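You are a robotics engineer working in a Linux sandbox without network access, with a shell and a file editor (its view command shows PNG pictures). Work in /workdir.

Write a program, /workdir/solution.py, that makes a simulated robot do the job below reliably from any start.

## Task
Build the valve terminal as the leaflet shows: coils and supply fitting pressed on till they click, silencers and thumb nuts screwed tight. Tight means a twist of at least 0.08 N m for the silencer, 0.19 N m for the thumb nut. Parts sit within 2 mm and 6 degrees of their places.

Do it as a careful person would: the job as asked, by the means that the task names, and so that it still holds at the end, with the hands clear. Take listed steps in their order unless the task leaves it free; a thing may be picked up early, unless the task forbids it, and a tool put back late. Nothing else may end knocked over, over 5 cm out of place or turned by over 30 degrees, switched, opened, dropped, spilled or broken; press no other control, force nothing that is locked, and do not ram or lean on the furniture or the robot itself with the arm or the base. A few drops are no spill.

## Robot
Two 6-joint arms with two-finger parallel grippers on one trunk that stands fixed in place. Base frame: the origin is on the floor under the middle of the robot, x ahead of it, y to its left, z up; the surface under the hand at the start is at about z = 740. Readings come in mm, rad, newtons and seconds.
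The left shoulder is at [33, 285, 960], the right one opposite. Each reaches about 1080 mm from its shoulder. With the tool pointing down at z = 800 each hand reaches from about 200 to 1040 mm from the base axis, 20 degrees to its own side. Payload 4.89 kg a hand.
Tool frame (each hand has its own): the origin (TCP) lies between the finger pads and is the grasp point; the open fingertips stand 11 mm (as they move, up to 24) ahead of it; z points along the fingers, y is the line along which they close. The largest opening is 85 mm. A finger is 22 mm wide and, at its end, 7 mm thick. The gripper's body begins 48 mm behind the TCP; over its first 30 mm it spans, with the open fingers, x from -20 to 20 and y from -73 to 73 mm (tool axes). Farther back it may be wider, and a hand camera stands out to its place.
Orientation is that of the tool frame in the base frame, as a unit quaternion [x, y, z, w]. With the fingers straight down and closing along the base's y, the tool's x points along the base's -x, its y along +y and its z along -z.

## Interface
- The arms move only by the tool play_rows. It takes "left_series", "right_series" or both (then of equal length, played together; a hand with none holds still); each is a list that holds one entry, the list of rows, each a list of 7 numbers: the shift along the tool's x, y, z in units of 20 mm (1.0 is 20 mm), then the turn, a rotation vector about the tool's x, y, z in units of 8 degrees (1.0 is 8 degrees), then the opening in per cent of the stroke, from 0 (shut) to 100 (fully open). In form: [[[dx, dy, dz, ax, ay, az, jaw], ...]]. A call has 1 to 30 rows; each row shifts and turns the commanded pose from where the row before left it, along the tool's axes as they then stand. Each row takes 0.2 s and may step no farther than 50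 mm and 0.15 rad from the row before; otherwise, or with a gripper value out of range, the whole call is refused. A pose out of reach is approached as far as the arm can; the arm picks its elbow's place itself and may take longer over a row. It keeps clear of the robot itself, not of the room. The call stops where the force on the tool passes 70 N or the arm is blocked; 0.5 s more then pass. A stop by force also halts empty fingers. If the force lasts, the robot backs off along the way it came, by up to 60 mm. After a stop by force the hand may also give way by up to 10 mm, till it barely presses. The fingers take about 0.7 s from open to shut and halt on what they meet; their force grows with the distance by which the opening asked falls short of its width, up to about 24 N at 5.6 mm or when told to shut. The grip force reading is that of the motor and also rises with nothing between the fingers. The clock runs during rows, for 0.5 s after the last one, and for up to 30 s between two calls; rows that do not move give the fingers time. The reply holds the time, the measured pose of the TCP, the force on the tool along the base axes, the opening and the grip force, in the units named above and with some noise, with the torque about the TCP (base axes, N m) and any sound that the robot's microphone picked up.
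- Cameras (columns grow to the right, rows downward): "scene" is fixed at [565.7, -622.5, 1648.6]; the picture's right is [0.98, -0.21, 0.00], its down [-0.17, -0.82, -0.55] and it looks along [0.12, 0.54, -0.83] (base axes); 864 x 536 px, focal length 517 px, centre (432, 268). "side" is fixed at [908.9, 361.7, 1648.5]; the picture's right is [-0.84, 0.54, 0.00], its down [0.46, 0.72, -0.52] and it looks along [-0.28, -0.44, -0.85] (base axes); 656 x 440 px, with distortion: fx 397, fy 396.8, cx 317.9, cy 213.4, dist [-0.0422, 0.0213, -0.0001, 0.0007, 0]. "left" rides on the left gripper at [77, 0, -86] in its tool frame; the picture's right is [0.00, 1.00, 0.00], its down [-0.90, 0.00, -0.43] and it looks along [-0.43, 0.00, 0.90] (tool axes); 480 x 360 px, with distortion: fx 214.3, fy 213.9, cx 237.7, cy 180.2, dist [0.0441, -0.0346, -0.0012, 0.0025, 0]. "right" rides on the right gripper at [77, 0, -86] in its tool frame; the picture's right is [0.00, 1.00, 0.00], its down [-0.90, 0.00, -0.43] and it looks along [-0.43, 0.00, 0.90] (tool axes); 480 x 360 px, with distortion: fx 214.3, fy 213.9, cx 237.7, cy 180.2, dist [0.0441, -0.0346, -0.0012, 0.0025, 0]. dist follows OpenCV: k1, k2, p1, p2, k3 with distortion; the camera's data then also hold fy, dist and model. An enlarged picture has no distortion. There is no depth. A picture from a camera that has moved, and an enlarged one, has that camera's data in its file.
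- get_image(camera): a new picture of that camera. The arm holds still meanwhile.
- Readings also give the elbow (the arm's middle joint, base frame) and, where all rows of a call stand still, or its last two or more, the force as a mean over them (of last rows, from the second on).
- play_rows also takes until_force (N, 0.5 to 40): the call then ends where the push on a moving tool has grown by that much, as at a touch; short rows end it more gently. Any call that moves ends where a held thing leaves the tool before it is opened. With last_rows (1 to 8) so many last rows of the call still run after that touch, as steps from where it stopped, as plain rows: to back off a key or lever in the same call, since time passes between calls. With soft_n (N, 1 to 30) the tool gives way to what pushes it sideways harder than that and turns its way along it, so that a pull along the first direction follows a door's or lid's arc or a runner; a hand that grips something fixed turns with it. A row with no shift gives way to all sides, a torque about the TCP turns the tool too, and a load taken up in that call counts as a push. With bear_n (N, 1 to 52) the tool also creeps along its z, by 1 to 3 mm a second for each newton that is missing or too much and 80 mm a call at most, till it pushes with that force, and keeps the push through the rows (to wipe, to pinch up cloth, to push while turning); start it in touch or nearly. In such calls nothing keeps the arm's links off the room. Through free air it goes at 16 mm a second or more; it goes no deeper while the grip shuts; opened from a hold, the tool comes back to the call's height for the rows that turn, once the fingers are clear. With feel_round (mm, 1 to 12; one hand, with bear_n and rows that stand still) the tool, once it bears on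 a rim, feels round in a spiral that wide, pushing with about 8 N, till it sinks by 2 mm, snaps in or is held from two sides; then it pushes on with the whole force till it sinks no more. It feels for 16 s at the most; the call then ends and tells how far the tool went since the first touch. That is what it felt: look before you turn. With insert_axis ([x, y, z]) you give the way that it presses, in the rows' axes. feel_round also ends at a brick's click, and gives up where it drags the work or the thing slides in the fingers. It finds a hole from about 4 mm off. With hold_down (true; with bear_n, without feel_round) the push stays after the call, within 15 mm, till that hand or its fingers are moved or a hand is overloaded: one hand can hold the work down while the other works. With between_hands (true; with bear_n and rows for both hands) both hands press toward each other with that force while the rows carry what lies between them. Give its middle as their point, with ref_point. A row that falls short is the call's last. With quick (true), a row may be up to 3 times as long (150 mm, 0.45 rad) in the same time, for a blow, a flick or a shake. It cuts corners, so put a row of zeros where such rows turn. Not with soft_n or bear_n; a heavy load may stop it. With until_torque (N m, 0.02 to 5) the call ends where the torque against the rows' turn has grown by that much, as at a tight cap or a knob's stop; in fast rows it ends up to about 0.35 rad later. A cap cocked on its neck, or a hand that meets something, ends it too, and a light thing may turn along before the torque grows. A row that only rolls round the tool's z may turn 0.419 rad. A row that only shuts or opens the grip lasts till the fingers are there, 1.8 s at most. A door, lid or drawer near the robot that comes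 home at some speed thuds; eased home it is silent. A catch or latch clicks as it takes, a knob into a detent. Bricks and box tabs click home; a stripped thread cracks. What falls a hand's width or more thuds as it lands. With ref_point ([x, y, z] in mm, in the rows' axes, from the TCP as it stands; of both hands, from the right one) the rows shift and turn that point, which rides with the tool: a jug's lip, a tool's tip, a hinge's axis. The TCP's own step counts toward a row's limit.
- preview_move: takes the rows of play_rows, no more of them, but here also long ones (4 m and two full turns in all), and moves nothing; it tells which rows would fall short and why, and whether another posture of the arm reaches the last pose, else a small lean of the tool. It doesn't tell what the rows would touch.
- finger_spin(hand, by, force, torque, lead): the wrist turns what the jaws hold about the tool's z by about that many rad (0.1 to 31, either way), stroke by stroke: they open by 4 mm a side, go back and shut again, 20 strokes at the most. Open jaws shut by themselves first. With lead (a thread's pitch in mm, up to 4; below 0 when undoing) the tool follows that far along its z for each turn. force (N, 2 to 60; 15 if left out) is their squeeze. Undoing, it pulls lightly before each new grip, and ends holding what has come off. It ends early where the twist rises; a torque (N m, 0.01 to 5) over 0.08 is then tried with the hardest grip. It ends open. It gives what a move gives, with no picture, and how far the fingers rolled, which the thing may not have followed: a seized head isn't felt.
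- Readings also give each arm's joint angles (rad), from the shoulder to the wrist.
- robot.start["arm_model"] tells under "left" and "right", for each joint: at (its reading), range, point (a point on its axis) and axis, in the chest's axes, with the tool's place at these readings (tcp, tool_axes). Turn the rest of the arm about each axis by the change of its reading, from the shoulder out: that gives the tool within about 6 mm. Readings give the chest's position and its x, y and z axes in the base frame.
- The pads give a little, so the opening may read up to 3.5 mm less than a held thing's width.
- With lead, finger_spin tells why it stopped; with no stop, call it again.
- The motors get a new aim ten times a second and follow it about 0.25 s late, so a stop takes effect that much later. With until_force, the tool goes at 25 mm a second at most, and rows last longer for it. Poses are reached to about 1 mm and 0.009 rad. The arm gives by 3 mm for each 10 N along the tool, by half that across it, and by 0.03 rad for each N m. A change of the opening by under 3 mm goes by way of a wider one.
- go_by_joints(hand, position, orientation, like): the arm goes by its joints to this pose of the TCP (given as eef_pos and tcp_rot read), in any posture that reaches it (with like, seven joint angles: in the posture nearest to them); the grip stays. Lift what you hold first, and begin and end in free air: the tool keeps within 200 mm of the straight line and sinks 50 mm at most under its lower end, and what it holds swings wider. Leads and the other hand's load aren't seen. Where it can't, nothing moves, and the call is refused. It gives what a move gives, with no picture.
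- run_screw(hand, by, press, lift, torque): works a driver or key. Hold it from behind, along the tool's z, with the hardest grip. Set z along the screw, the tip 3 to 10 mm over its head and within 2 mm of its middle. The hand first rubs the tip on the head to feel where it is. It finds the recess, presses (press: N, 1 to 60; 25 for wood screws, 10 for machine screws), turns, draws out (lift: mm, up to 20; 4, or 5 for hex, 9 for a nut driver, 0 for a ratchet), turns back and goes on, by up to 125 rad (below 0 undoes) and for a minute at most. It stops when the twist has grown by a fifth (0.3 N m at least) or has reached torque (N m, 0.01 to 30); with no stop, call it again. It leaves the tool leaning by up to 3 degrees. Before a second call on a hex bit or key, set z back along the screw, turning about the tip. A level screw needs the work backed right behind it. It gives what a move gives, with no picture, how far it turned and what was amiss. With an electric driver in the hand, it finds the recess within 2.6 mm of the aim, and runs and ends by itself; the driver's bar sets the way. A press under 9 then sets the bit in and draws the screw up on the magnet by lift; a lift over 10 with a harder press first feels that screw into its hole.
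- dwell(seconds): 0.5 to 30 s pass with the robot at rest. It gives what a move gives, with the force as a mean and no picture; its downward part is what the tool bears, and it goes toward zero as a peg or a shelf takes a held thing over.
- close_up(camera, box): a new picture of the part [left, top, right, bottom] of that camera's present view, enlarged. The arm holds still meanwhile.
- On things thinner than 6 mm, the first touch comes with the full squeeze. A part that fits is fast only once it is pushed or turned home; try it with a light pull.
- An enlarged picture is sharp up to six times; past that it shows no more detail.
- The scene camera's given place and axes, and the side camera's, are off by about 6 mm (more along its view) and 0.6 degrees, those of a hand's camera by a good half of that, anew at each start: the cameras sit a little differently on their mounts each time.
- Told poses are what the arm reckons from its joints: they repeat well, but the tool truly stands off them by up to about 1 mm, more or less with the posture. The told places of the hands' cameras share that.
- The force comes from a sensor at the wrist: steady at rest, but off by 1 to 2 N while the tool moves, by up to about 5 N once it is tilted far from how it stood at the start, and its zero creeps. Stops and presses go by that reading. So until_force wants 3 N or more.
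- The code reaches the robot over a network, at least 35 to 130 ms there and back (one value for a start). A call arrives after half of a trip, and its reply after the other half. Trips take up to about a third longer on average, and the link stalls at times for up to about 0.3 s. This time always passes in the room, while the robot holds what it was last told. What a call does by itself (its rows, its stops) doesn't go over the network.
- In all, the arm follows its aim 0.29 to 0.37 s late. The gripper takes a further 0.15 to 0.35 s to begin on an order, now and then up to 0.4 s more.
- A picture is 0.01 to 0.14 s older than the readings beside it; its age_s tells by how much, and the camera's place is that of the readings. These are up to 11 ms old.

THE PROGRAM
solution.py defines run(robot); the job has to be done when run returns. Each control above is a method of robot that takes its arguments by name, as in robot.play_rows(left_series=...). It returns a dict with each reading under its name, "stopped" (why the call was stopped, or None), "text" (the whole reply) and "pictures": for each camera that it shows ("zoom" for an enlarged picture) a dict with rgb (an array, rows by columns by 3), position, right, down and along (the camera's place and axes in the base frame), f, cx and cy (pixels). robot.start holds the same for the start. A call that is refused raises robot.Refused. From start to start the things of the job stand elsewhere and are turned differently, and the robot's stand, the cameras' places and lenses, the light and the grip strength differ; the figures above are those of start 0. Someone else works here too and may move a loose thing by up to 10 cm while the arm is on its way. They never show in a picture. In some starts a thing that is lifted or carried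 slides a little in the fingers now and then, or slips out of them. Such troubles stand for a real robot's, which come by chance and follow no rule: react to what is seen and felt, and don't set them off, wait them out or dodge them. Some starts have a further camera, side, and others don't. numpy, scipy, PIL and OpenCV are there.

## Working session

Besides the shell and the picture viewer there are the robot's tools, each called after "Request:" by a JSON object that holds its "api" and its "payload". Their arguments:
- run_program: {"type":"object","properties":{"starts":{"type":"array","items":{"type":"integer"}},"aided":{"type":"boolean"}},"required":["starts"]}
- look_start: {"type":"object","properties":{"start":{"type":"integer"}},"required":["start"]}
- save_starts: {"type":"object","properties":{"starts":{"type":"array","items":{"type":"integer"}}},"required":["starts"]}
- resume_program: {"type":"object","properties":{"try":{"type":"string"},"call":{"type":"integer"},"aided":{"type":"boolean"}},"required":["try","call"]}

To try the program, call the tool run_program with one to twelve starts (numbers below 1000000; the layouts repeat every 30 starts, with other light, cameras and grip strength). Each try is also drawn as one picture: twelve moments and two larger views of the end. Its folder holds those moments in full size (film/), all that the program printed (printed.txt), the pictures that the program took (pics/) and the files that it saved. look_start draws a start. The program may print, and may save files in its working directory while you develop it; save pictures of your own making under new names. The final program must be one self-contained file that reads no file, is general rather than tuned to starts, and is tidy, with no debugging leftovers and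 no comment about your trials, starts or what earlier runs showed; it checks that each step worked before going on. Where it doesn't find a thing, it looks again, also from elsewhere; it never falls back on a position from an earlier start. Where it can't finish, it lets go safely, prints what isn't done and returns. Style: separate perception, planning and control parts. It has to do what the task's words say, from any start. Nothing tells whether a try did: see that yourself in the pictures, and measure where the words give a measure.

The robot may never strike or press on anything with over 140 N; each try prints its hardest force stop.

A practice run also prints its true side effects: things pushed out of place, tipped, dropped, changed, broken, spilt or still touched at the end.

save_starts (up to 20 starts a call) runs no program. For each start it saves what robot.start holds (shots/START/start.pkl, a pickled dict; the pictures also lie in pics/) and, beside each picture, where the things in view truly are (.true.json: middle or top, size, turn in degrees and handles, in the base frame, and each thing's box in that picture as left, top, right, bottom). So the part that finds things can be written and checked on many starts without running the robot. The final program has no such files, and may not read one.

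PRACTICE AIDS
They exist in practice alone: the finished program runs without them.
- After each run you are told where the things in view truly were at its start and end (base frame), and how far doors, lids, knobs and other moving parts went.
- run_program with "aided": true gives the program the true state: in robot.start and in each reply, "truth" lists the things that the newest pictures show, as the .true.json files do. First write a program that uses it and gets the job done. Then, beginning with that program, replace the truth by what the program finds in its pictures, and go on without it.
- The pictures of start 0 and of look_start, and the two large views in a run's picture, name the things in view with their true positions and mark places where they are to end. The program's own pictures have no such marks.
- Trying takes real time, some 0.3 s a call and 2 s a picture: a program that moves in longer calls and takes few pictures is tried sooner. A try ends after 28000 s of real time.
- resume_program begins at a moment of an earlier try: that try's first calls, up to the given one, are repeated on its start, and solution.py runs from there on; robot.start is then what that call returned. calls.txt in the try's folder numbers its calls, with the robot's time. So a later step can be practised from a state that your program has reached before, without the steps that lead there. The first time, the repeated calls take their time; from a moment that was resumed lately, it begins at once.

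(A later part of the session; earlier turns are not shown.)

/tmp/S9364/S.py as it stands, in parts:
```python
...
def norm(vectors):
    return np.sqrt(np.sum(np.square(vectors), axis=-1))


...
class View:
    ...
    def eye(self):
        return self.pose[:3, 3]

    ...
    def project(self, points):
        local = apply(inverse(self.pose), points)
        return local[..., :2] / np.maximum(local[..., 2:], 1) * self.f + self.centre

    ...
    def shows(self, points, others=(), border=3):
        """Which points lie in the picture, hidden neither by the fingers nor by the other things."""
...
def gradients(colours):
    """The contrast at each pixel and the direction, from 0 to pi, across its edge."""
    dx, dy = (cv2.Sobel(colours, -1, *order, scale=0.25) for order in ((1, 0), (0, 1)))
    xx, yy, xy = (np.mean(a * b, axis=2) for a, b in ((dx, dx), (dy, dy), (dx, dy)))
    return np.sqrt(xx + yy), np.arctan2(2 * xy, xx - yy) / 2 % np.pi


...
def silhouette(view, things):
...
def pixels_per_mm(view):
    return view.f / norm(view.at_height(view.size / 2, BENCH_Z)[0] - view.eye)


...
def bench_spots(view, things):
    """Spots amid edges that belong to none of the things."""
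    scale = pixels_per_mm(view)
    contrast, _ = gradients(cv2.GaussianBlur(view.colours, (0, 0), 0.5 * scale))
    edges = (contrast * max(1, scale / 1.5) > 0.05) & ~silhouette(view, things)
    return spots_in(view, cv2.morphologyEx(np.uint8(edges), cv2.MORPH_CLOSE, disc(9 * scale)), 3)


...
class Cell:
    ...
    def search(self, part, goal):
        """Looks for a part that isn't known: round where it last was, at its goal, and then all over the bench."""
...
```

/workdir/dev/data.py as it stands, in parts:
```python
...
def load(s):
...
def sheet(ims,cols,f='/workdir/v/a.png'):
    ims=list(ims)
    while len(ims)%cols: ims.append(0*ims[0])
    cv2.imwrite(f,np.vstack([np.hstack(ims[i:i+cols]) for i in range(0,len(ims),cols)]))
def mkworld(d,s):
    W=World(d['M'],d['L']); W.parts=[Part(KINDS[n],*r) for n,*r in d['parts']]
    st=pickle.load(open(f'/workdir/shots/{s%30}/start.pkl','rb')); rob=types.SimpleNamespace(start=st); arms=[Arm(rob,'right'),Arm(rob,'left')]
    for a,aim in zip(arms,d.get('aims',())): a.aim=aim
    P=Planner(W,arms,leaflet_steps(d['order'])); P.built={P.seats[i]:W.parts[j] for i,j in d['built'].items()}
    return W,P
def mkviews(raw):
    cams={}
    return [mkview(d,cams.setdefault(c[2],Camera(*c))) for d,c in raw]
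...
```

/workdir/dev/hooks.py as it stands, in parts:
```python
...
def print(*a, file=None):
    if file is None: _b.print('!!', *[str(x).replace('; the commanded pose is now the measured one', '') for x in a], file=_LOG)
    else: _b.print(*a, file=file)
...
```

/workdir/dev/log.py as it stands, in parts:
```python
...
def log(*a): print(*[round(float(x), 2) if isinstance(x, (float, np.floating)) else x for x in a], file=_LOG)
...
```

View /workdir/v/a.png

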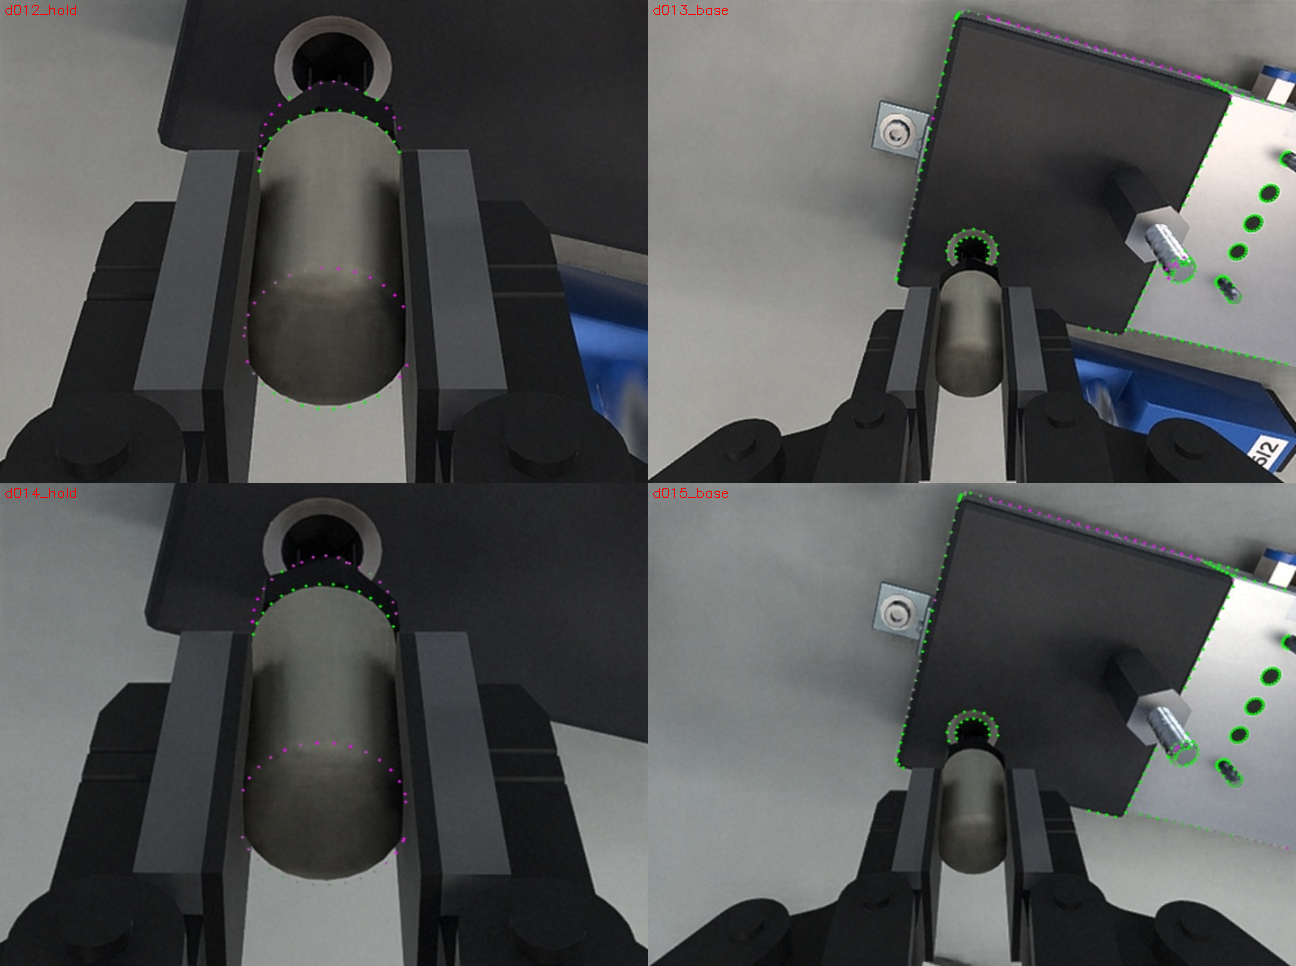

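```bash
cd /workdir/runs; awk '/== call 442/,0' 020_start25/log.txt | cut -c1-170 | awk 'NR<22 || !/^   #/' | head -90; python - <<'E'
import pickle
s=pickle.load(open('/workdir/shots/25/start.pkl','rb')); m=s['arm_model']['left']
for k in m: print(k,m[k])
E
```

```text
== call 442 built 17 sim 1165s real 1000s cpu 98s
   #443 1172s r 20  [ 449.9 -520.2 1050.4] F [ 0.3  0.1 -0.2] Tz -0.01 w 40.3 
   #444 1174s l 10  [403.5 415.9 874.8] F [ 0.5 -0.4 -0.8] Tz -0.01 w 45.1 left hand out of reach, approached as far as the arm can: row 8 (row 8: the arm would meet the 
!! Trouble: the left hand didn't get to its place (it fell short)
   #445 1178s l 12  [410.4 406.3 926.3] F [ 0.4 -0.2 -0.8] Tz -0.03 w 85.3 
   #447 1183s l 18  [411.7 425.3 925.9] F [ 0.3 -0.6 -0.8] Tz -0.02 w 85.3 
review d92 [404. 416.] 2 0s
== call 448 built 17 sim 1183s real 1011s cpu 100s
   #449 1188s l 11  [397.6 400.  858.5] F [ 0.2 -0.3 -1.2] Tz -0.03 w 45.1 left hand out of reach, approached as far as the arm can: row 8 (row 8: the arm would meet the 
!! Trouble: the left hand didn't get to its place (it fell short)
   #450 1190s l 5 {'until_force': 25} [397.1 399.6 898.9] F [ 0.6 -0.6 -1.6] Tz -0.02 w 45.1 
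   #451 1194s l 14  [405.5 390.9 925.7] F [ 0.7  0.2 -0.7] Tz -0.03 w 85.3 
   #453 1199s l 18  [405.4 409.  925.8] F [ 0.  -0.4 -0.4] Tz -0.03 w 85.3 
review d93 [398. 400.] 2 0s
== call 454 built 17 sim 1199s real 1021s cpu 102s
   #455 1204s l 11  [395.5 394.9 859. ] F [ 0.5 -0.9 -1.3] Tz 0.02 w 45.1 left hand out of reach, approached as far as the arm can: row 8 (row 8: the arm would meet the r
!! Trouble: the left hand didn't get to its place (it fell short)
   #456 1206s l 5 {'until_force': 25} [395.4 394.8 899.2] F [ 0.  -0.9 -1.5] Tz 0.0 w 45.1 
   #457 1210s l 14  [403.9 385.8 925.7] F [ 0.  -0.2 -0.7] Tz -0.02 w 85.3 
   #459 1215s l 18  [402.3 403.9 926.2] F [-0.1 -1.1 -0.6] Tz -0.03 w 85.3 
review d94 [396. 395.] 2 0s GONE thumb nut
== call 460 built 17 sim 1215s real 1031s cpu 104s
review d95 [406. 388.] 2 0s
stray thumb nut[577. 423. 745.]t91s0.43 1s
review d96 [406. 388.] 3 0s
stray thumb nut[406. 388. 752.]t85s0.33 0s
review d97 [492. 355.] 2 0s
stray thumb nut[570. 422. 752.]t90s0.30 0s
review d98 [492. 175.] 2 1s
stray thumb nut[471.  67. 755.]t102s0.51 3s
review d99 [471.  67.] 3 1s
stray thumb nut[496. -63. 752.]t74s0.60 3s
review d100 [642. 355.] 2 0s
stray thumb nut[580. 422. 752.]t90s0.32 1s
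review d101 [642. 175.] 2 2s
stray thumb nut[671.  63. 750.]t161s0.52 6s
review d102 [671.  63.] 3 2s
stray thumb nut[640.  -3. 795.]t84s0.45 10s
review d103 [792. 355.] 2 1s
stray thumb nut[858. 209. 758.]t113s0.75 3s
look d104 thumb nut[866. 206. 752.]t90s0.65 moved [  0.9  -9.5  -9.1  41.9 -11.2 -80.3] True
!! Trouble: there is no way to grasp the thumb nut
review d105 [849. 209.] 2 0s
== call 509 built 17 sim 1367s real 1146s cpu 143s
look d106 thumb nut[866. 206. 752.]t90s0.65 moved [0. 0. 0. 0. 0. 0.] False
!! Trouble: the thumb nut isn't where it was
review d107 [866. 206.] 2 1s
stray thumb nut[859.  96. 754.]t103s0.71 3s
review d108 [859.  96.] 3 1s
stray thumb nut[861. 100. 751.]t108s0.70 1s
review d109 [792. 175.] 2 3s
stray thumb nut[866. 207. 752.]t90s0.57 5s
review d110 [866. 207.] 3 0s
stray thumb nut[860.  97. 754.]t103s0.64 1s
review d111 [792. 355.] 2 1s
stray thumb nut[865. 205. 754.]t100s0.72 2s
review d112 [865. 205.] 3 1s
stray thumb nut[860.  96. 753.]t105s0.71 1s
review d113 [792.  -5.] 2 5s
stray thumb nut[838. -54. 752.]t90s0.51 9s
review d114 [838. -54.] 3 2s
stray thumb nut[844. -55. 752.]t90s0.55 3s
review d115 [642. 175.] 2 2s
stray thumb nut[862. 207. 756.]t89s0.67 7s
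review d116 [862. 207.] 3 0s
stray thumb nut[860.  98. 754.]t103s0.69 1s
review d117 [642. 355.] 2 1s
stray thumb nut[516. 353. 747.]t75s0.58 2s
review d118 [516. 353.] 3 1s
stray thumb nut[407. 293. 771.]t118s0.36 1s
review d119 [642.  -5.] 2 1s
stray thumb nut[601.  -7. 780.]t77s0.64 7s
review d120 [601.  -7.] 3 1s
stray thumb nut[620. -12. 814.]t89s0.45 9s
review d121 [492. 175.] 2 1s
stray thumb nut[477.  77. 767.]t79s0.51 2s
review d122 [477.  77.] 3 3s
stray thumb nut[392. -24. 750.]t96s0.57 7s
review d123 [ 792. -185.] 2 1s
stray thumb nut[ 827. -306.  747.]t0s0.77 3s
== call 603 built 17 sim 1686s real 1382s cpu 231s
look d124 thumb nut[ 827. -306.  747.]t0s0.73 moved [-0.1 -0.3  0.  -0.   0.   2.5] True
pick thumb nut right final w 24.5 38.5 lean 0 cost 1 
hold d125 [-0.4  0.1 -0.1 -0.  -1.8 -1.4] True 0.85
base d126 [-0.1  0.1  0.   0.1 -0.   0.1] 0.65
in thumb nut True [-0.1  0.   6.5] calls 3
base d127 [-0.1  0.1  0.1  0.1 -0.   0.1] 0.64
confirm d128 thumb nut [  0.   -0.3  -0.    0.   -0.  -16.7] 0.8
== call 639 built 18 sim 1916s real 1521s cpu 234s
!! The valve terminal is built.
at [-0.1124, 0.20839, 0.0, 1.68704, 1.89403, 1.57027, -0.11222]
range [[-2.96706, 2.96706], [-1.65806, 1.95477], [0.0, 0.0], [0.03491, 2.86234], [-1.15192, 4.76475], [-2.96706, 2.96706], [-3.05433, 3.05433]]
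point [[60.0, 420.0, 0.0], [75.5, 282.9, 0.0], [75.5, 282.9, 0.0], [148.1, 422.9, 415.8], [517.3, 464.5, 290.8], [531.6, 338.3, 290.8], [630.8, 349.5, 190.7]]
axis [[0.0, 0.0, -1.0], [-0.1121, 0.9937, 0.0], [0.0, 0.0, 0.0], [-0.1121, 0.9937, 0.0], [0.1121, -0.9937, 0.0], [0.9937, 0.1121, -0.0013], [0.0012, 0.0007, 1.0]]
slides [False, False, False, False, False, False, False]
tcp [630.7, 349.4, 48.7]
tool_axes [[-1.0, -0.0001, 0.0012], [-0.0001, 1.0, -0.0007], [-0.0012, -0.0007, -1.0]]
```

```bash
cd /workdir/dev; grep -m1 'meet the' ../runs/020_start25/log.txt | cut -c1-400; cat tfind.py tstray.py sv.py; cat > /tmp/a.py <<'E'
import sys; sys.path.insert(0,'/workdir/dev')
from data import *
raw,st,_=pickle.load(open('/workdir/runs/020_start25/d000_views.pkl','rb')); V=mkviews(raw)
ims=[]
def crop(V,p,n=2,r=45):
    p=np.array(p,float)
    for v in sorted((v for v in V if v.shows(p[None])[0]),key=lambda v:norm(v.eye-p))[:n]:
        c=v.project(p); z=160/(r*v.f/norm(v.eye-p)); ims.append(cv2.warpAffine(np.ascontiguousarray(v.rgb[:,:,::-1]),np.c_[z*np.eye(2),160-z*c],(320,320),flags=cv2.INTER_CUBIC))
crop(V,(406,388,750)); crop(V,(827,-306,747))
for d,p in ((103,(858,209,758)),(107,(859,96,754))):
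    crop(mkviews(pickle.load(open(f'/workdir/runs/020_start25/d{d}_views.pkl','rb'))[0]),p)
sheet(ims,4)
E
python /tmp/a.py
```

```text
   #444 1174s l 10  [403.5 415.9 874.8] F [ 0.5 -0.4 -0.8] Tz -0.01 w 45.1 left hand out of reach, approached as far as the arm can: row 8 (row 8: the arm would meet the robot's body; short by 18.0 mm and 0.035 rad)
from data import *
import time
ALL=[SUPPLY_FITTING,*[SILENCERS]*2,*[SEAL_PLATES]*4,VALVES[BLUE],VALVES[BLUE],VALVES[RED],VALVES[GOLD],*[COILS]*4,CLAMP_BAR,*[THUMB_NUTS]*2]
def draw(v,things,sc=1):
    im=cv2.resize(np.ascontiguousarray(v.rgb[:,:,::-1]),None,fx=sc,fy=sc,interpolation=cv2.INTER_CUBIC)
    for b,p in things:
        if apply(inverse(v.pose),apply(p,b.middle))[2]<20: continue
        o=visible_outline(v,b,p)
        for q in (v.project(apply(p,o.points))+.5)*sc-.5: cv2.circle(im,tuple(np.int32(q*16)),8,(255,0,255),-1,cv2.LINE_AA,4)
    return im
if __name__=='__main__':
  for s in ([int(a) for a in sys.argv[1:]] or runs()):
    V,M=load(s); M=M['right']; B=shift(M[0,3],M[1,3],BENCH_Z)@turn('z',heading(M[:3,0]))
    t=time.time(); lv=[v for h,t_,v in V if t_=='leaflet'][0]; L=find_leaflet(lv,B); t1=time.time()-t
    known=World(M,L).fixed
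    views=[v for h,t_,v in V if t_=='survey']
    n=[0]; real=S.recognise
    def rec(*a):
        n[0]+=1; t0=time.time(); r=real(*a)
        if os.environ.get("VERB"): print("  seed",apply(inverse(B),a[0].point).round(),r and (r.kind.name,round(r.score,2)),round(time.time()-t0,1),flush=True)
        return r
    S.recognise=rec
    t=time.time(); F=find_parts(views,ALL,known,B); S.recognise=real
    print(s,'leaflet',apply(inverse(B),L[:3,3]).round(),round(heading(L[:3,1])-90,1),round(fit(LEAFLET,L,[lv],reaches=(3,))[1],2),f'{t1:.1f}s; parts',len(F),f'{time.time()-t:.0f}s seeds {n[0]}', 'min score %.2f'%min(p.score for p in F))
    for T in truth(s):
        c=[(norm(p.middle-T['centre']),i) for i,p in enumerate(F) if p.kind.name in T['name']]
        if not c or min(c)[0]>3: print('   MISS',T['name'],T['centre'],T['tilt'],c and round(min(c)[0],1))
    for p in F:
        tilt=angle_between(p.pose[:3,2],UP)
        if not p.sure or p.kind is CLAMP_BAR or (tilt>8 and p.kind is not SEAL_PLATES): print('   ',p.kind.name,p.middle.round(),'tilt %.0f score %.2f'%(tilt,p.score))
    pickle.dump((L,[(p.kind.name,p.pose,p.score) for p in F]),open(runs()[s]+'/found.pkl','wb'))
from data import *
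import time
# tstray.py run/dNNN ...: find_stray for the unknown parts of these reviews
for a in sys.argv[1:]:
    raw,before,st=pickle.load(open(f'/workdir/runs/{a}_views.pkl','rb')); W,P=mkworld(st,sno(a)); views=mkviews(raw)
    for p in W.parts:
        if not p.known:
            t=time.time(); s=find_stray(views,p.kind,[p.pose,P.goal(P.open_seats()[0])],W.things(),W.bench); print(a,ps(s),f'{time.time()-t:.0f}s')
            if s.sure:
                p.update(s); part,plan=P.choose(P.open_seats()[0]); T=plan(); print('  ',ps(part),T.final,T.grasp.width,T.grasp.opening,round(180-tilt(T.grasp.tool)),T.cost)
from data import *
# sv.py run/dNNN[:x,y[,r]] ... : crops of review views
ims=[]
for a in sys.argv[1:]:
    f,_,q=a.partition(':'); raw,_,st=pickle.load(open(f'/workdir/runs/{f}_views.pkl','rb')); q=[float(x) for x in q.split(',')] if q else None
    for v in mkviews(raw):
        im=np.ascontiguousarray(v.rgb[:,:,::-1])
        if q:
            p=np.array([*q[:2],750]); c=v.project(p)
            if not v.shows(p[None])[0]: continue
            z=200/((q+[50])[2]*v.f/norm(p-v.eye)); ims.append(cv2.warpAffine(im,np.c_[z*np.eye(2),(200,150)-z*c],(400,300),flags=cv2.INTER_CUBIC))
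        else: ims.append(cv2.resize(im,(400,300)))
sheet(ims[:9],3)
```

View /workdir/v/a.png

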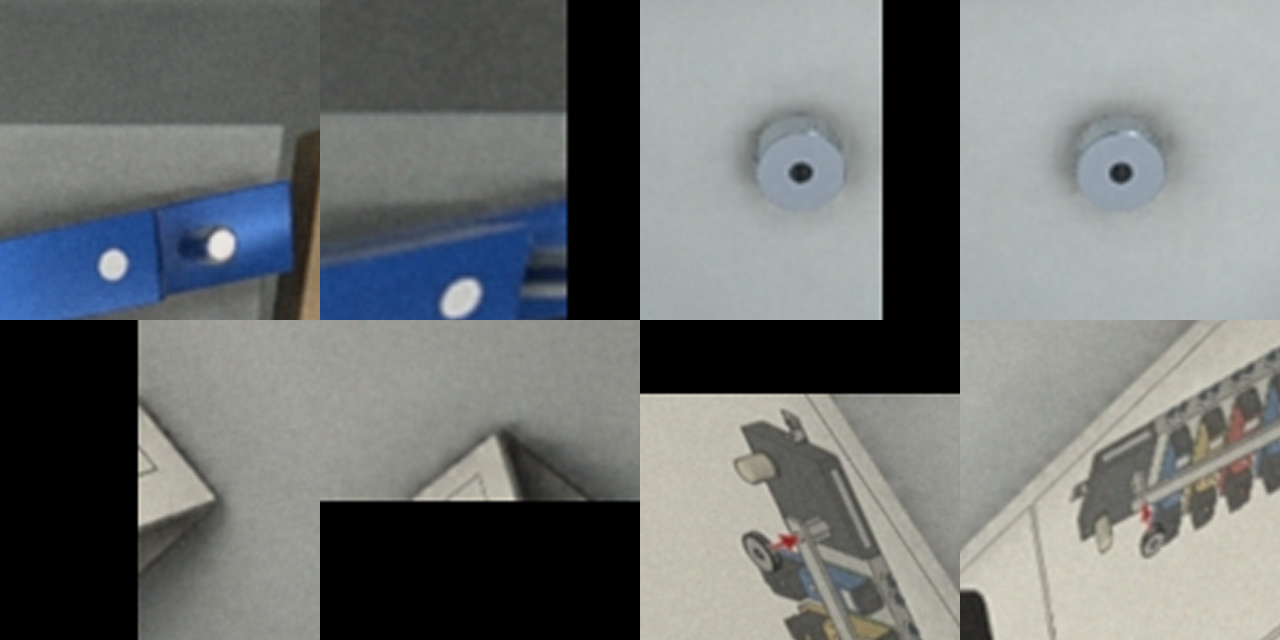

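```bash
cd /workdir/dev; export OMP_NUM_THREADS=1 OPENBLAS_NUM_THREADS=1; cat > /tmp/a.py <<'E'
import sys; sys.path.insert(0,'/workdir/dev')
from data import *
raw,st,_=pickle.load(open('/workdir/runs/020_start25/d000_views.pkl','rb')); V=mkviews(raw); W,P=mkworld(st,25)
p=np.array([827,-306,747.]); ims=[]
for v in V:
    if v.shows(p[None])[0]:
        print(v.project(p),pixels_per_mm(v),[(round(s.size,1),s.point) for s in bench_spots(v,W.fixed) if norm(s.point-p)<40])
        scale = pixels_per_mm(v); contrast, _ = gradients(cv2.GaussianBlur(v.colours, (0, 0), 0.5 * scale))
        im=v.rgb[:,:,::-1].copy(); im[contrast * max(1, scale / 1.5) > 0.05,2]=255; im[silhouette(v,W.fixed),0]=255; ims.append(im)
sheet(ims,2)
E
python /tmp/a.py; cat ../runs/01[2-9]*/log.txt ../runs/020*/log.txt | grep -o 'stray thumb nut.*' | sed 's/.*\]t//' | awk '{print $1}' | sort -n | tr '\n' ' '; echo; cat ../runs/01[49]*/log.txt ../runs/020*/log.txt | grep -o '^look.* thumb nut.*moved' | sed 's/.*\]t//' | awk '{print $1}' | sort -n | tr '\n' ' '
```

```text
[454.33 295.03] 1.077597581805461 [(13.3, array([ 820.43, -304.94,  750.  ]))]
[ 90.12 296.62] 1.0914421320253755 [(15.4, array([ 822.87, -307.36,  750.  ]))]
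[215.43 294.85] 1.0721669408596246 [(16.0, array([ 822.62, -301.29,  750.  ]))]
0s0.77 5s0.79 74s0.60 75s0.58 77s0.64 79s0.51 84s0.45 85s0.33 89s0.45 89s0.67 90s0.30 90s0.32 90s0.51 90s0.55 90s0.57 91s0.43 96s0.57 100s0.72 102s0.51 103s0.64 103s0.69 103s0.71 105s0.71 108s0.70 113s0.75 118s0.36 161s0.52 
0s0.65 0s0.67 0s0.68 0s0.70 0s0.71 0s0.71 0s0.71 0s0.71 0s0.72 0s0.72 0s0.72 0s0.73 0s0.73 0s0.73 0s0.73 0s0.74 0s0.74 0s0.75 0s0.75 0s0.76 0s0.76 0s0.77 0s0.77 0s0.78 0s0.78 0s0.78 0s0.79 0s0.80 0s0.80 0s0.80 0s0.81 0s0.81 0s0.81 0s0.82 0s0.83 0s0.83 0s0.83 0s0.83 0s0.83 0s0.83 0s0.83 0s0.84 0s0.84 0s0.85 0s0.85 0s0.85 0s0.86 0s0.86 0s0.86 0s0.87 0s0.87 0s0.87 0s0.88 0s0.88 0s0.88 0s0.88 0s0.88 0s0.89 0s0.89 0s0.90 0s0.90 0s0.90 0s0.93 1s0.83 2s0.87 2s0.91 3s0.86 16s0.90 90s0.61 90s0.65 90s0.65 
```

View /workdir/v/a.png

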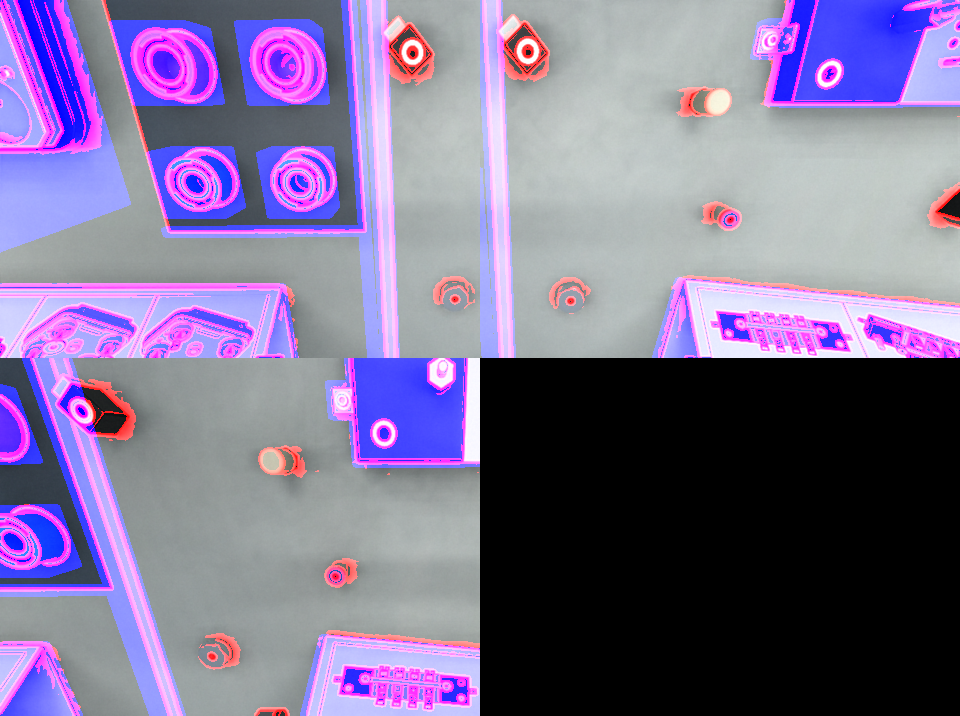

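```bash
cd /workdir/runs; f(){ awk "/== call $2 /,/== call $3 /" $1/log.txt | grep -E -v '^   #[0-9]+ [0-9]+s [lr] [0-9]+ ' | sed "s/{'by'.*'torque'://; s/stopped: //" | cut -c1-${4:-210} | head -${5:-40}; echo; }; f 020_start21 470 9999 230 26; f 020_start21 226 9999 130 20; f 020_start5 370 9999 130 12; f 020_start3 406 9999 130 8; grep finger_spin 020_start15/log.txt | sed "s/{'by'.*'torque'://; s/stopped: //" | cut -c1-200
```

```text
== call 470 built 16 sim 1098s real 847s cpu 82s
look d97 thumb nut[ 689. -282.  747.]t0s0.88 moved [-0.2 -0.3  0.  -0.   0.   2.5] True
pick thumb nut right final w 24.5 38.5 lean 0 cost 2 
hold d98 [ 0.2 -0.   0.  -0.7  0.9  0.1] True 0.8
base d99 [ 1.   0.1  0.1  0.  -0.1  0.9] 0.65
in thumb nut True [0.4 0.1 6.5] calls 3
   #488 1198s r finger_spin  0.245, 'lead': 1.0} [669.8  94.8 838.2] F [-0.6 -0.4 -0.3] Tz 0.01 w 37.7 fingers rolled: 18.326 / strokes: 7
   #491 1265s r finger_spin  0.245, 'lead': 1.0} [670.5  95.  835.4] F [-0.3 -0.5  0.1] Tz 0.01 w 37.7 fingers rolled: 15.708 / strokes: 6
   #496 1307s r finger_spin  0.245, 'lead': 1.0} [670.4  94.8 835.1] F [-0.2  0.  -0.1] Tz 0.02 w 37.7 fingers rolled: 3.927 / strokes: 4 / the twist at the wrist rose to the torque asked for
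   #499 1323s r finger_spin  0.22, 'lead': 1.0} [670.1  94.4 835.4] F [-0.5 -0.3 -0.3] Tz 0.03 w 37.7 fingers rolled: 0.0 / strokes: 2 / the twist at the wrist rose to the torque asked for
base d100 [-0.3  0.4 -0.1 -0.1 -0.1 -0.1] 0.65
confirm d101 thumb nut [-1.3 -3.6  7.1 -1.5  0.6  5.7] 0.94
!! Trouble: the thumb nut isn't in its place
review d102 [670.  94.] 2 0s thumb nut[671.  95. 816.]t169s0.79
== call 507 built 16 sim 1337s real 991s cpu 86s
look d103 thumb nut[670.  92. 816.]t2s0.87 moved [   0.7   -4.4  -14.7 -149.7   98.   -18.7] True
look d104 thumb nut[670.  93. 816.]t2s0.91 moved [ 0.   1.3  0.  -0.  -0.  -8.5] True
pick thumb nut right final w 24.5 38.5 lean 2 cost 2 
   #515 1371s r finger_spin  0.245, 'lead': 1.0} [670.3  94.  837.7] F [-0.3 -0.6  0.2] Tz 0.04 w 37.7 fingers rolled: 0.0 / strokes: 2 / the twist at the wrist rose to the torque asked for
   #518 1387s r finger_spin  0.245, 'lead': 1.0} [669.9  92.6 837.7] F [-0.4 -0.6  0. ] Tz 0.04 w 37.7 fingers rolled: 0.0 / strokes: 2 / the twist at the wrist rose to the torque asked for
base d105 [-0.   0.7 -0.2 -0.1 -0.1 -0.1] 0.71
confirm d106 thumb nut [ 0.3 -0.1 -0.   0.  -0.  17. ] 0.86
== call 522 built 17 sim 1390s real 1031s cpu 96s
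look d107 thumb nut[ 607. -322.  747.]t0s0.89 moved [ 0.3  0.  -0.  -0.  -0.  -3.6] True
pick thumb nut right final w 24.5 38.5 lean 0 cost 1 
hold d108 [ 0.1  0.2  0.  -1.   0.7 -0.8] True 0.79

== call 226 built 6 sim 630s real 515s cpu 48s
look d38 seal plate[596. 369. 743.]t0s0.83 moved [ 2.3  0.5 -2.1  0.6 -2.8  0.5] True
pick seal plate left final w 20 34.0 lean 10 cost 20 
hold d39 [ 0.4 -0.1 -0.1  0.5  2.3 -0.1] True 0.93
base d40 [-0.5 -0.3 -0.1  0.   0.1  0. ] 0.8
!! Trouble: the seal plate has slid too far in the fingers
hold d41 [ 0.1  0.  -0.1  0.1  0.2  0. ] True 0.91
review d42 [686. -62.] 2 1s
== call 250 built 6 sim 683s real 552s cpu 51s
look d43 seal plate[643. 217. 742.]t0s0.94 moved [-0.6 -0.   0.2  0.4  0.4  0.2] True
pick seal plate left final w 58 72.0 lean 0 cost 3 
!! Trouble: the fingers missed the seal plate
review d44 [644. 217.] 2 1s seal plate[695. 269. 741.]t2s0.91
== call 262 built 6 sim 712s real 567s cpu 53s
look d45 seal plate[695. 269. 742.]t1s0.93 moved [-0.1  0.2  0.8  2.6 -0.5 -0.1] True
pick seal plate left final w 58 72.0 lean 1 cost 3 
hold d46 [ 0.1  0.1  0.1 -0.1  0.3 -0. ] True 0.79
base d47 [-0.6 -0.7 -0.6  0.2  0.1  0. ] 0.89
in seal plate True [0.3 0.2 1.4] calls 2
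base d48 [-0.5 -0.7 -0.8  0.2  0.   0. ] 0.87

== call 370 built 15 sim 884s real 780s cpu 78s
!! Trouble: no hand can get at the clamp bar
== call 370 built 15 sim 884s real 787s cpu 84s
review d76 [576.  21.] 2 1s clamp bar[574.  11. 753.]t0s0.93
look d77 clamp bar[574.  11. 752.]t1s0.89 moved [-0.6 -0.5 -0.9  0.9  0.  -0. ] True
pick clamp bar left final w 16 30.0 lean 1 cost 4 
hold d78 [-0.   0.3 -0.  -0.1  1.6  0.1] True 0.85
base d79 [ 0.1 -1.2  0.2  0.  -0.   0.1] 0.55
in clamp bar True [-0.1  0.1  0.7] calls 4
base d80 [-0.3 -1.3  0.2 -0.  -0.  -0.1] 0.59
confirm d81 clamp bar [-0.3 -0.4  0.  -0.   0.   0.1] 0.86
== call 393 built 16 sim 934s real 827s cpu 89s

== call 406 built 17 sim 1109s real 949s cpu 83s
look d86 thumb nut[ 745. -303.  747.]t0s0.84 moved [  -4.4    4.2  -12.    92.3  -69.9 -112.8] True
pick thumb nut right final w 24.5 38.5 lean 0 cost 1 
!! Trouble: the fingers missed the thumb nut
review d87 [ 745. -304.] 2 0s thumb nut[ 737. -387.  746.]t12s0.84
== call 419 built 17 sim 1137s real 966s cpu 86s
look d88 thumb nut[ 736. -386.  747.]t0s0.68 moved [ -1.3   2.7   1.1  12.1   2.8 -21.8] True
pick thumb nut right final w 24.5 38.5 lean 0 cost 1 

   #95 251s r finger_spin  0.135, 'lead': 1.0} [800.   32.8 811.9] F [-0.3  0.4 -0.8] Tz -0.01 w 24.4 fingers rolled: 18.151 / strokes: 7
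   #98 276s r finger_spin  0.135, 'lead': 1.0} [800.1  32.6 811.5] F [ 0.3  0.2 -0.2] Tz 0.0 w 24.4 fingers rolled: 0.471 / strokes: 2 / the twist at the wrist rose to the torque asked for
   #101 291s r finger_spin  0.135, 'lead': 1.0} [800.1  32.5 811.6] F [ 0.3  0.4 -0.1] Tz 0.0 w 24.4 fingers rolled: 0.0 / strokes: 2 / the twist at the wrist rose to the torque asked for
   #120 385s r finger_spin  0.135, 'lead': 1.0} [ 800.7 -241.8  811.3] F [ 0.2  1.1 -0.2] Tz 0.01 w 24.4 fingers rolled: 18.326 / strokes: 7
   #123 409s r finger_spin  0.135, 'lead': 1.0} [ 800.7 -241.7  811. ] F [-0.5  0.6 -0.6] Tz 0.0 w 24.4 fingers rolled: 0.297 / strokes: 2 / the twist at the wrist rose to the torque asked for
   #126 424s r finger_spin  0.135, 'lead': 1.0} [ 800.6 -241.7  811. ] F [-0.2  0.8 -0.7] Tz 0.0 w 24.4 fingers rolled: 0.0 / strokes: 2 / the twist at the wrist rose to the torque asked for
   #416 1024s r finger_spin  0.245, 'lead': 1.0} [769.8  -4.7 838.5] F [-0.5  1.1  0.8] Tz 0.01 w 37.5 fingers rolled: 18.326 / strokes: 7
   #419 1091s r finger_spin  0.245, 'lead': 1.0} [770.4  -4.7 835.6] F [-0.9  1.6  0.5] Tz -0.01 w 37.5 fingers rolled: 15.708 / strokes: 6
   #422 1165s r finger_spin  0.245, 'lead': 1.0} [770.6  -4.3 834.3] F [-0.9  2.   0.6] Tz 0.0 w 37.5 fingers rolled: 15.708 / strokes: 6
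   #425 1236s r finger_spin  0.22, 'lead': 1.0} [770.4  -4.9 833.6] F [-0.5  1.5  0.5] Tz 0.0 w 38.1 fingers rolled: 4.643 / strokes: 7 / the twist at the wrist rose to the torque asked for
   #428 1299s r finger_spin  0.22, 'lead': 1.0} [770.2  -4.5 832.5] F [-1.3  1.2  0.1] Tz 0.0 w 38.1 fingers rolled: 11.641 / strokes: 6
   #431 1317s r finger_spin  0.20500000000000002, 'lead': 1.0} [770.4  -4.2 833.5] F [-0.9  1.7  0. ] Tz -0.01 w 38.1 fingers rolled: 0.436 / strokes: 2 / the twist at the wrist rose to the torque ask
   #452 1418s r finger_spin  0.245, 'lead': 1.0} [ 769.9 -205.   838.1] F [-0.2  1.4  0.4] Tz 0.0 w 37.5 fingers rolled: 18.326 / strokes: 7
   #455 1485s r finger_spin  0.245, 'lead': 1.0} [ 770.7 -204.7  836. ] F [-0.1  1.2 -0.3] Tz 0.02 w 37.5 fingers rolled: 15.708 / strokes: 6
   #458 1553s r finger_spin  0.245, 'lead': 1.0} [ 770.4 -204.7  835.6] F [-1.   1.3  0.1] Tz 0.01 w 38.1 fingers rolled: 8.168 / strokes: 6
   #461 1572s r finger_spin  0.22, 'lead': 1.0} [ 770.4 -204.7  835.6] F [-0.4  0.7 -0.2] Tz -0.01 w 38.1 fingers rolled: 0.82 / strokes: 2 / the twist at the wrist rose to the torque asked for
   #464 1601s r finger_spin  0.22, 'lead': 1.0} [ 770.2 -204.7  835.8] F [-0.8  1.1  0.1] Tz 0.0 w 38.1 fingers rolled: 1.449 / strokes: 3 / the twist at the wrist rose to the torque asked for
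```

```bash
cd /workdir/runs; python - <<'E'
import glob,re
for f in sorted(glob.glob('01[249]*/log.txt')+glob.glob('020*/log.txt')):
    out=[]
    for l in open(f):
        if l.startswith('in thumb'): out.append('|')
        m=re.search(r"finger_spin.*'torque': ([\d.]+).*rolled: ([\d.]+) / strokes: (\d+)(.*)",l)
        if m and float(m[1])>.15: out.append(f"{float(m[2]):.1f}"+('' if not m[4].strip() else f"*{float(m[1]):.3f}" if 'rose to' in m[4] else '!'+m[4][-12:]))
    print(f[:11],*out)
E
tail -5 020_start15/calls.txt | cut -c1-200
```

```text
012_start1/
012_start2/
012_start3/
012_start4/
012_start5/
012_start7/
014_start1/ | 18.5 15.7 6.8*0.245 6.3*0.245 | 18.5 15.7 3.7!out 0.23 N m 14.7 8.4!out 0.23 N m
014_start10 | 18.3 15.7 7.9*0.245 6.3*0.245 | 18.5 15.5 8.3 12.3 14.0 7.5 14.5 12.2 4.8 0.7*0.220
014_start14 | 18.3 10.8 8.8*0.245 0.1*0.245 | 18.3 15.7 4.0*0.245 0.0*0.245
014_start19 | 18.3 15.7 4.0*0.245 0.3*0.245 | 18.3 15.7 4.0*0.245 0.0*0.245
014_start2/ | 18.2 15.7 4.1*0.245 0.0*0.245 | 18.2 15.7 4.0*0.245 0.0*0.245
014_start23 | 18.5 15.7 3.5*0.245 0.0*0.245
014_start26 | 18.3 15.7 4.1*0.245 3.0*0.245 | 18.3 15.7 4.2*0.245 0.8*0.245
014_start7/ | 18.5 15.7 3.6*0.245 0.0*0.245 | 18.5 15.7 3.6*0.245 0.0*0.245
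019_start10 | 18.3 15.7 4.6*0.245 8.4*0.220 | 18.3 15.7 4.1*0.245 0.9*0.220
019_start11
019_start12 | 18.3 15.7 3.9*0.245 0.3*0.220 | 18.3 15.7 4.2*0.245 0.0*0.220
019_start18 | 18.3 15.7 4.1*0.245 0.1*0.220 | 18.3 15.7 4.1*0.245 0.0*0.220
019_start27 | 18.3 15.7 3.9*0.245 0.0*0.220 | 18.3 15.7 3.9*0.245 0.0*0.220
019_start6/ | 18.3 15.7 4.0*0.245 0.0*0.220 | 18.3 15.7 3.8*0.245 0.0*0.220
019_start8/ | 18.2 15.7 4.0*0.245 0.0*0.220 | 18.3 15.7 4.3*0.245 0.0*0.220
019_start9/ | 18.3 15.7 3.9*0.245 0.0*0.220 | 18.3 15.7 4.0*0.245 0.0*0.220
020_start13 | 18.3 15.7 4.0*0.245 0.0*0.220 | 18.3 15.7 4.0*0.245 0.0*0.220
020_start15 | 18.3 15.7 15.7 4.6*0.220 11.6 0.4*0.205 | 18.3 15.7 8.2 0.8*0.220 1.4*0.220
020_start16 | 18.3 15.7 4.0*0.245 0.0*0.220 | 18.3 15.7 4.0*0.245 0.0*0.220
020_start17 | 18.5 15.7 4.1*0.245 0.0*0.220 | 18.5 15.7 4.1*0.245 0.0*0.220
020_start20
020_start21 | 18.3 15.7 3.9*0.245 0.0*0.220 0.0*0.245 0.0*0.245 | 18.3 15.7 3.9*0.245 0.0*0.220
020_start22 | 18.5 15.7 3.8*0.245 0.0*0.220 | 18.5 15.7 4.4*0.245 2.8*0.220
020_start24 | 18.3 15.9 4.0*0.245 3.2*0.220 | 18.3 15.7 4.4*0.245 0.0*0.220
020_start25 | 18.3 15.7 4.0*0.245 0.0*0.220 | 18.3 15.7 3.5*0.245 0.6*0.220
020_start28 | 18.5 15.7 6.6*0.245 2.9*0.220 | 18.3 15.7 3.9*0.245 0.3*0.220
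020_start3/ | 18.3 15.7 4.0*0.245 0.0*0.220 | 18.3 15.7 4.0*0.245 0.0*0.220
020_start5/ | 18.3 15.7 4.0*0.245 0.0*0.220 | 18.3 15.7 4.1*0.245 0.2*0.220
465 1602.5 s play_rows
466 1604.5 s play_rows
467 1604.5 s close_up
468 1605.1 s close_up
469 1609.0 s play_rows
```

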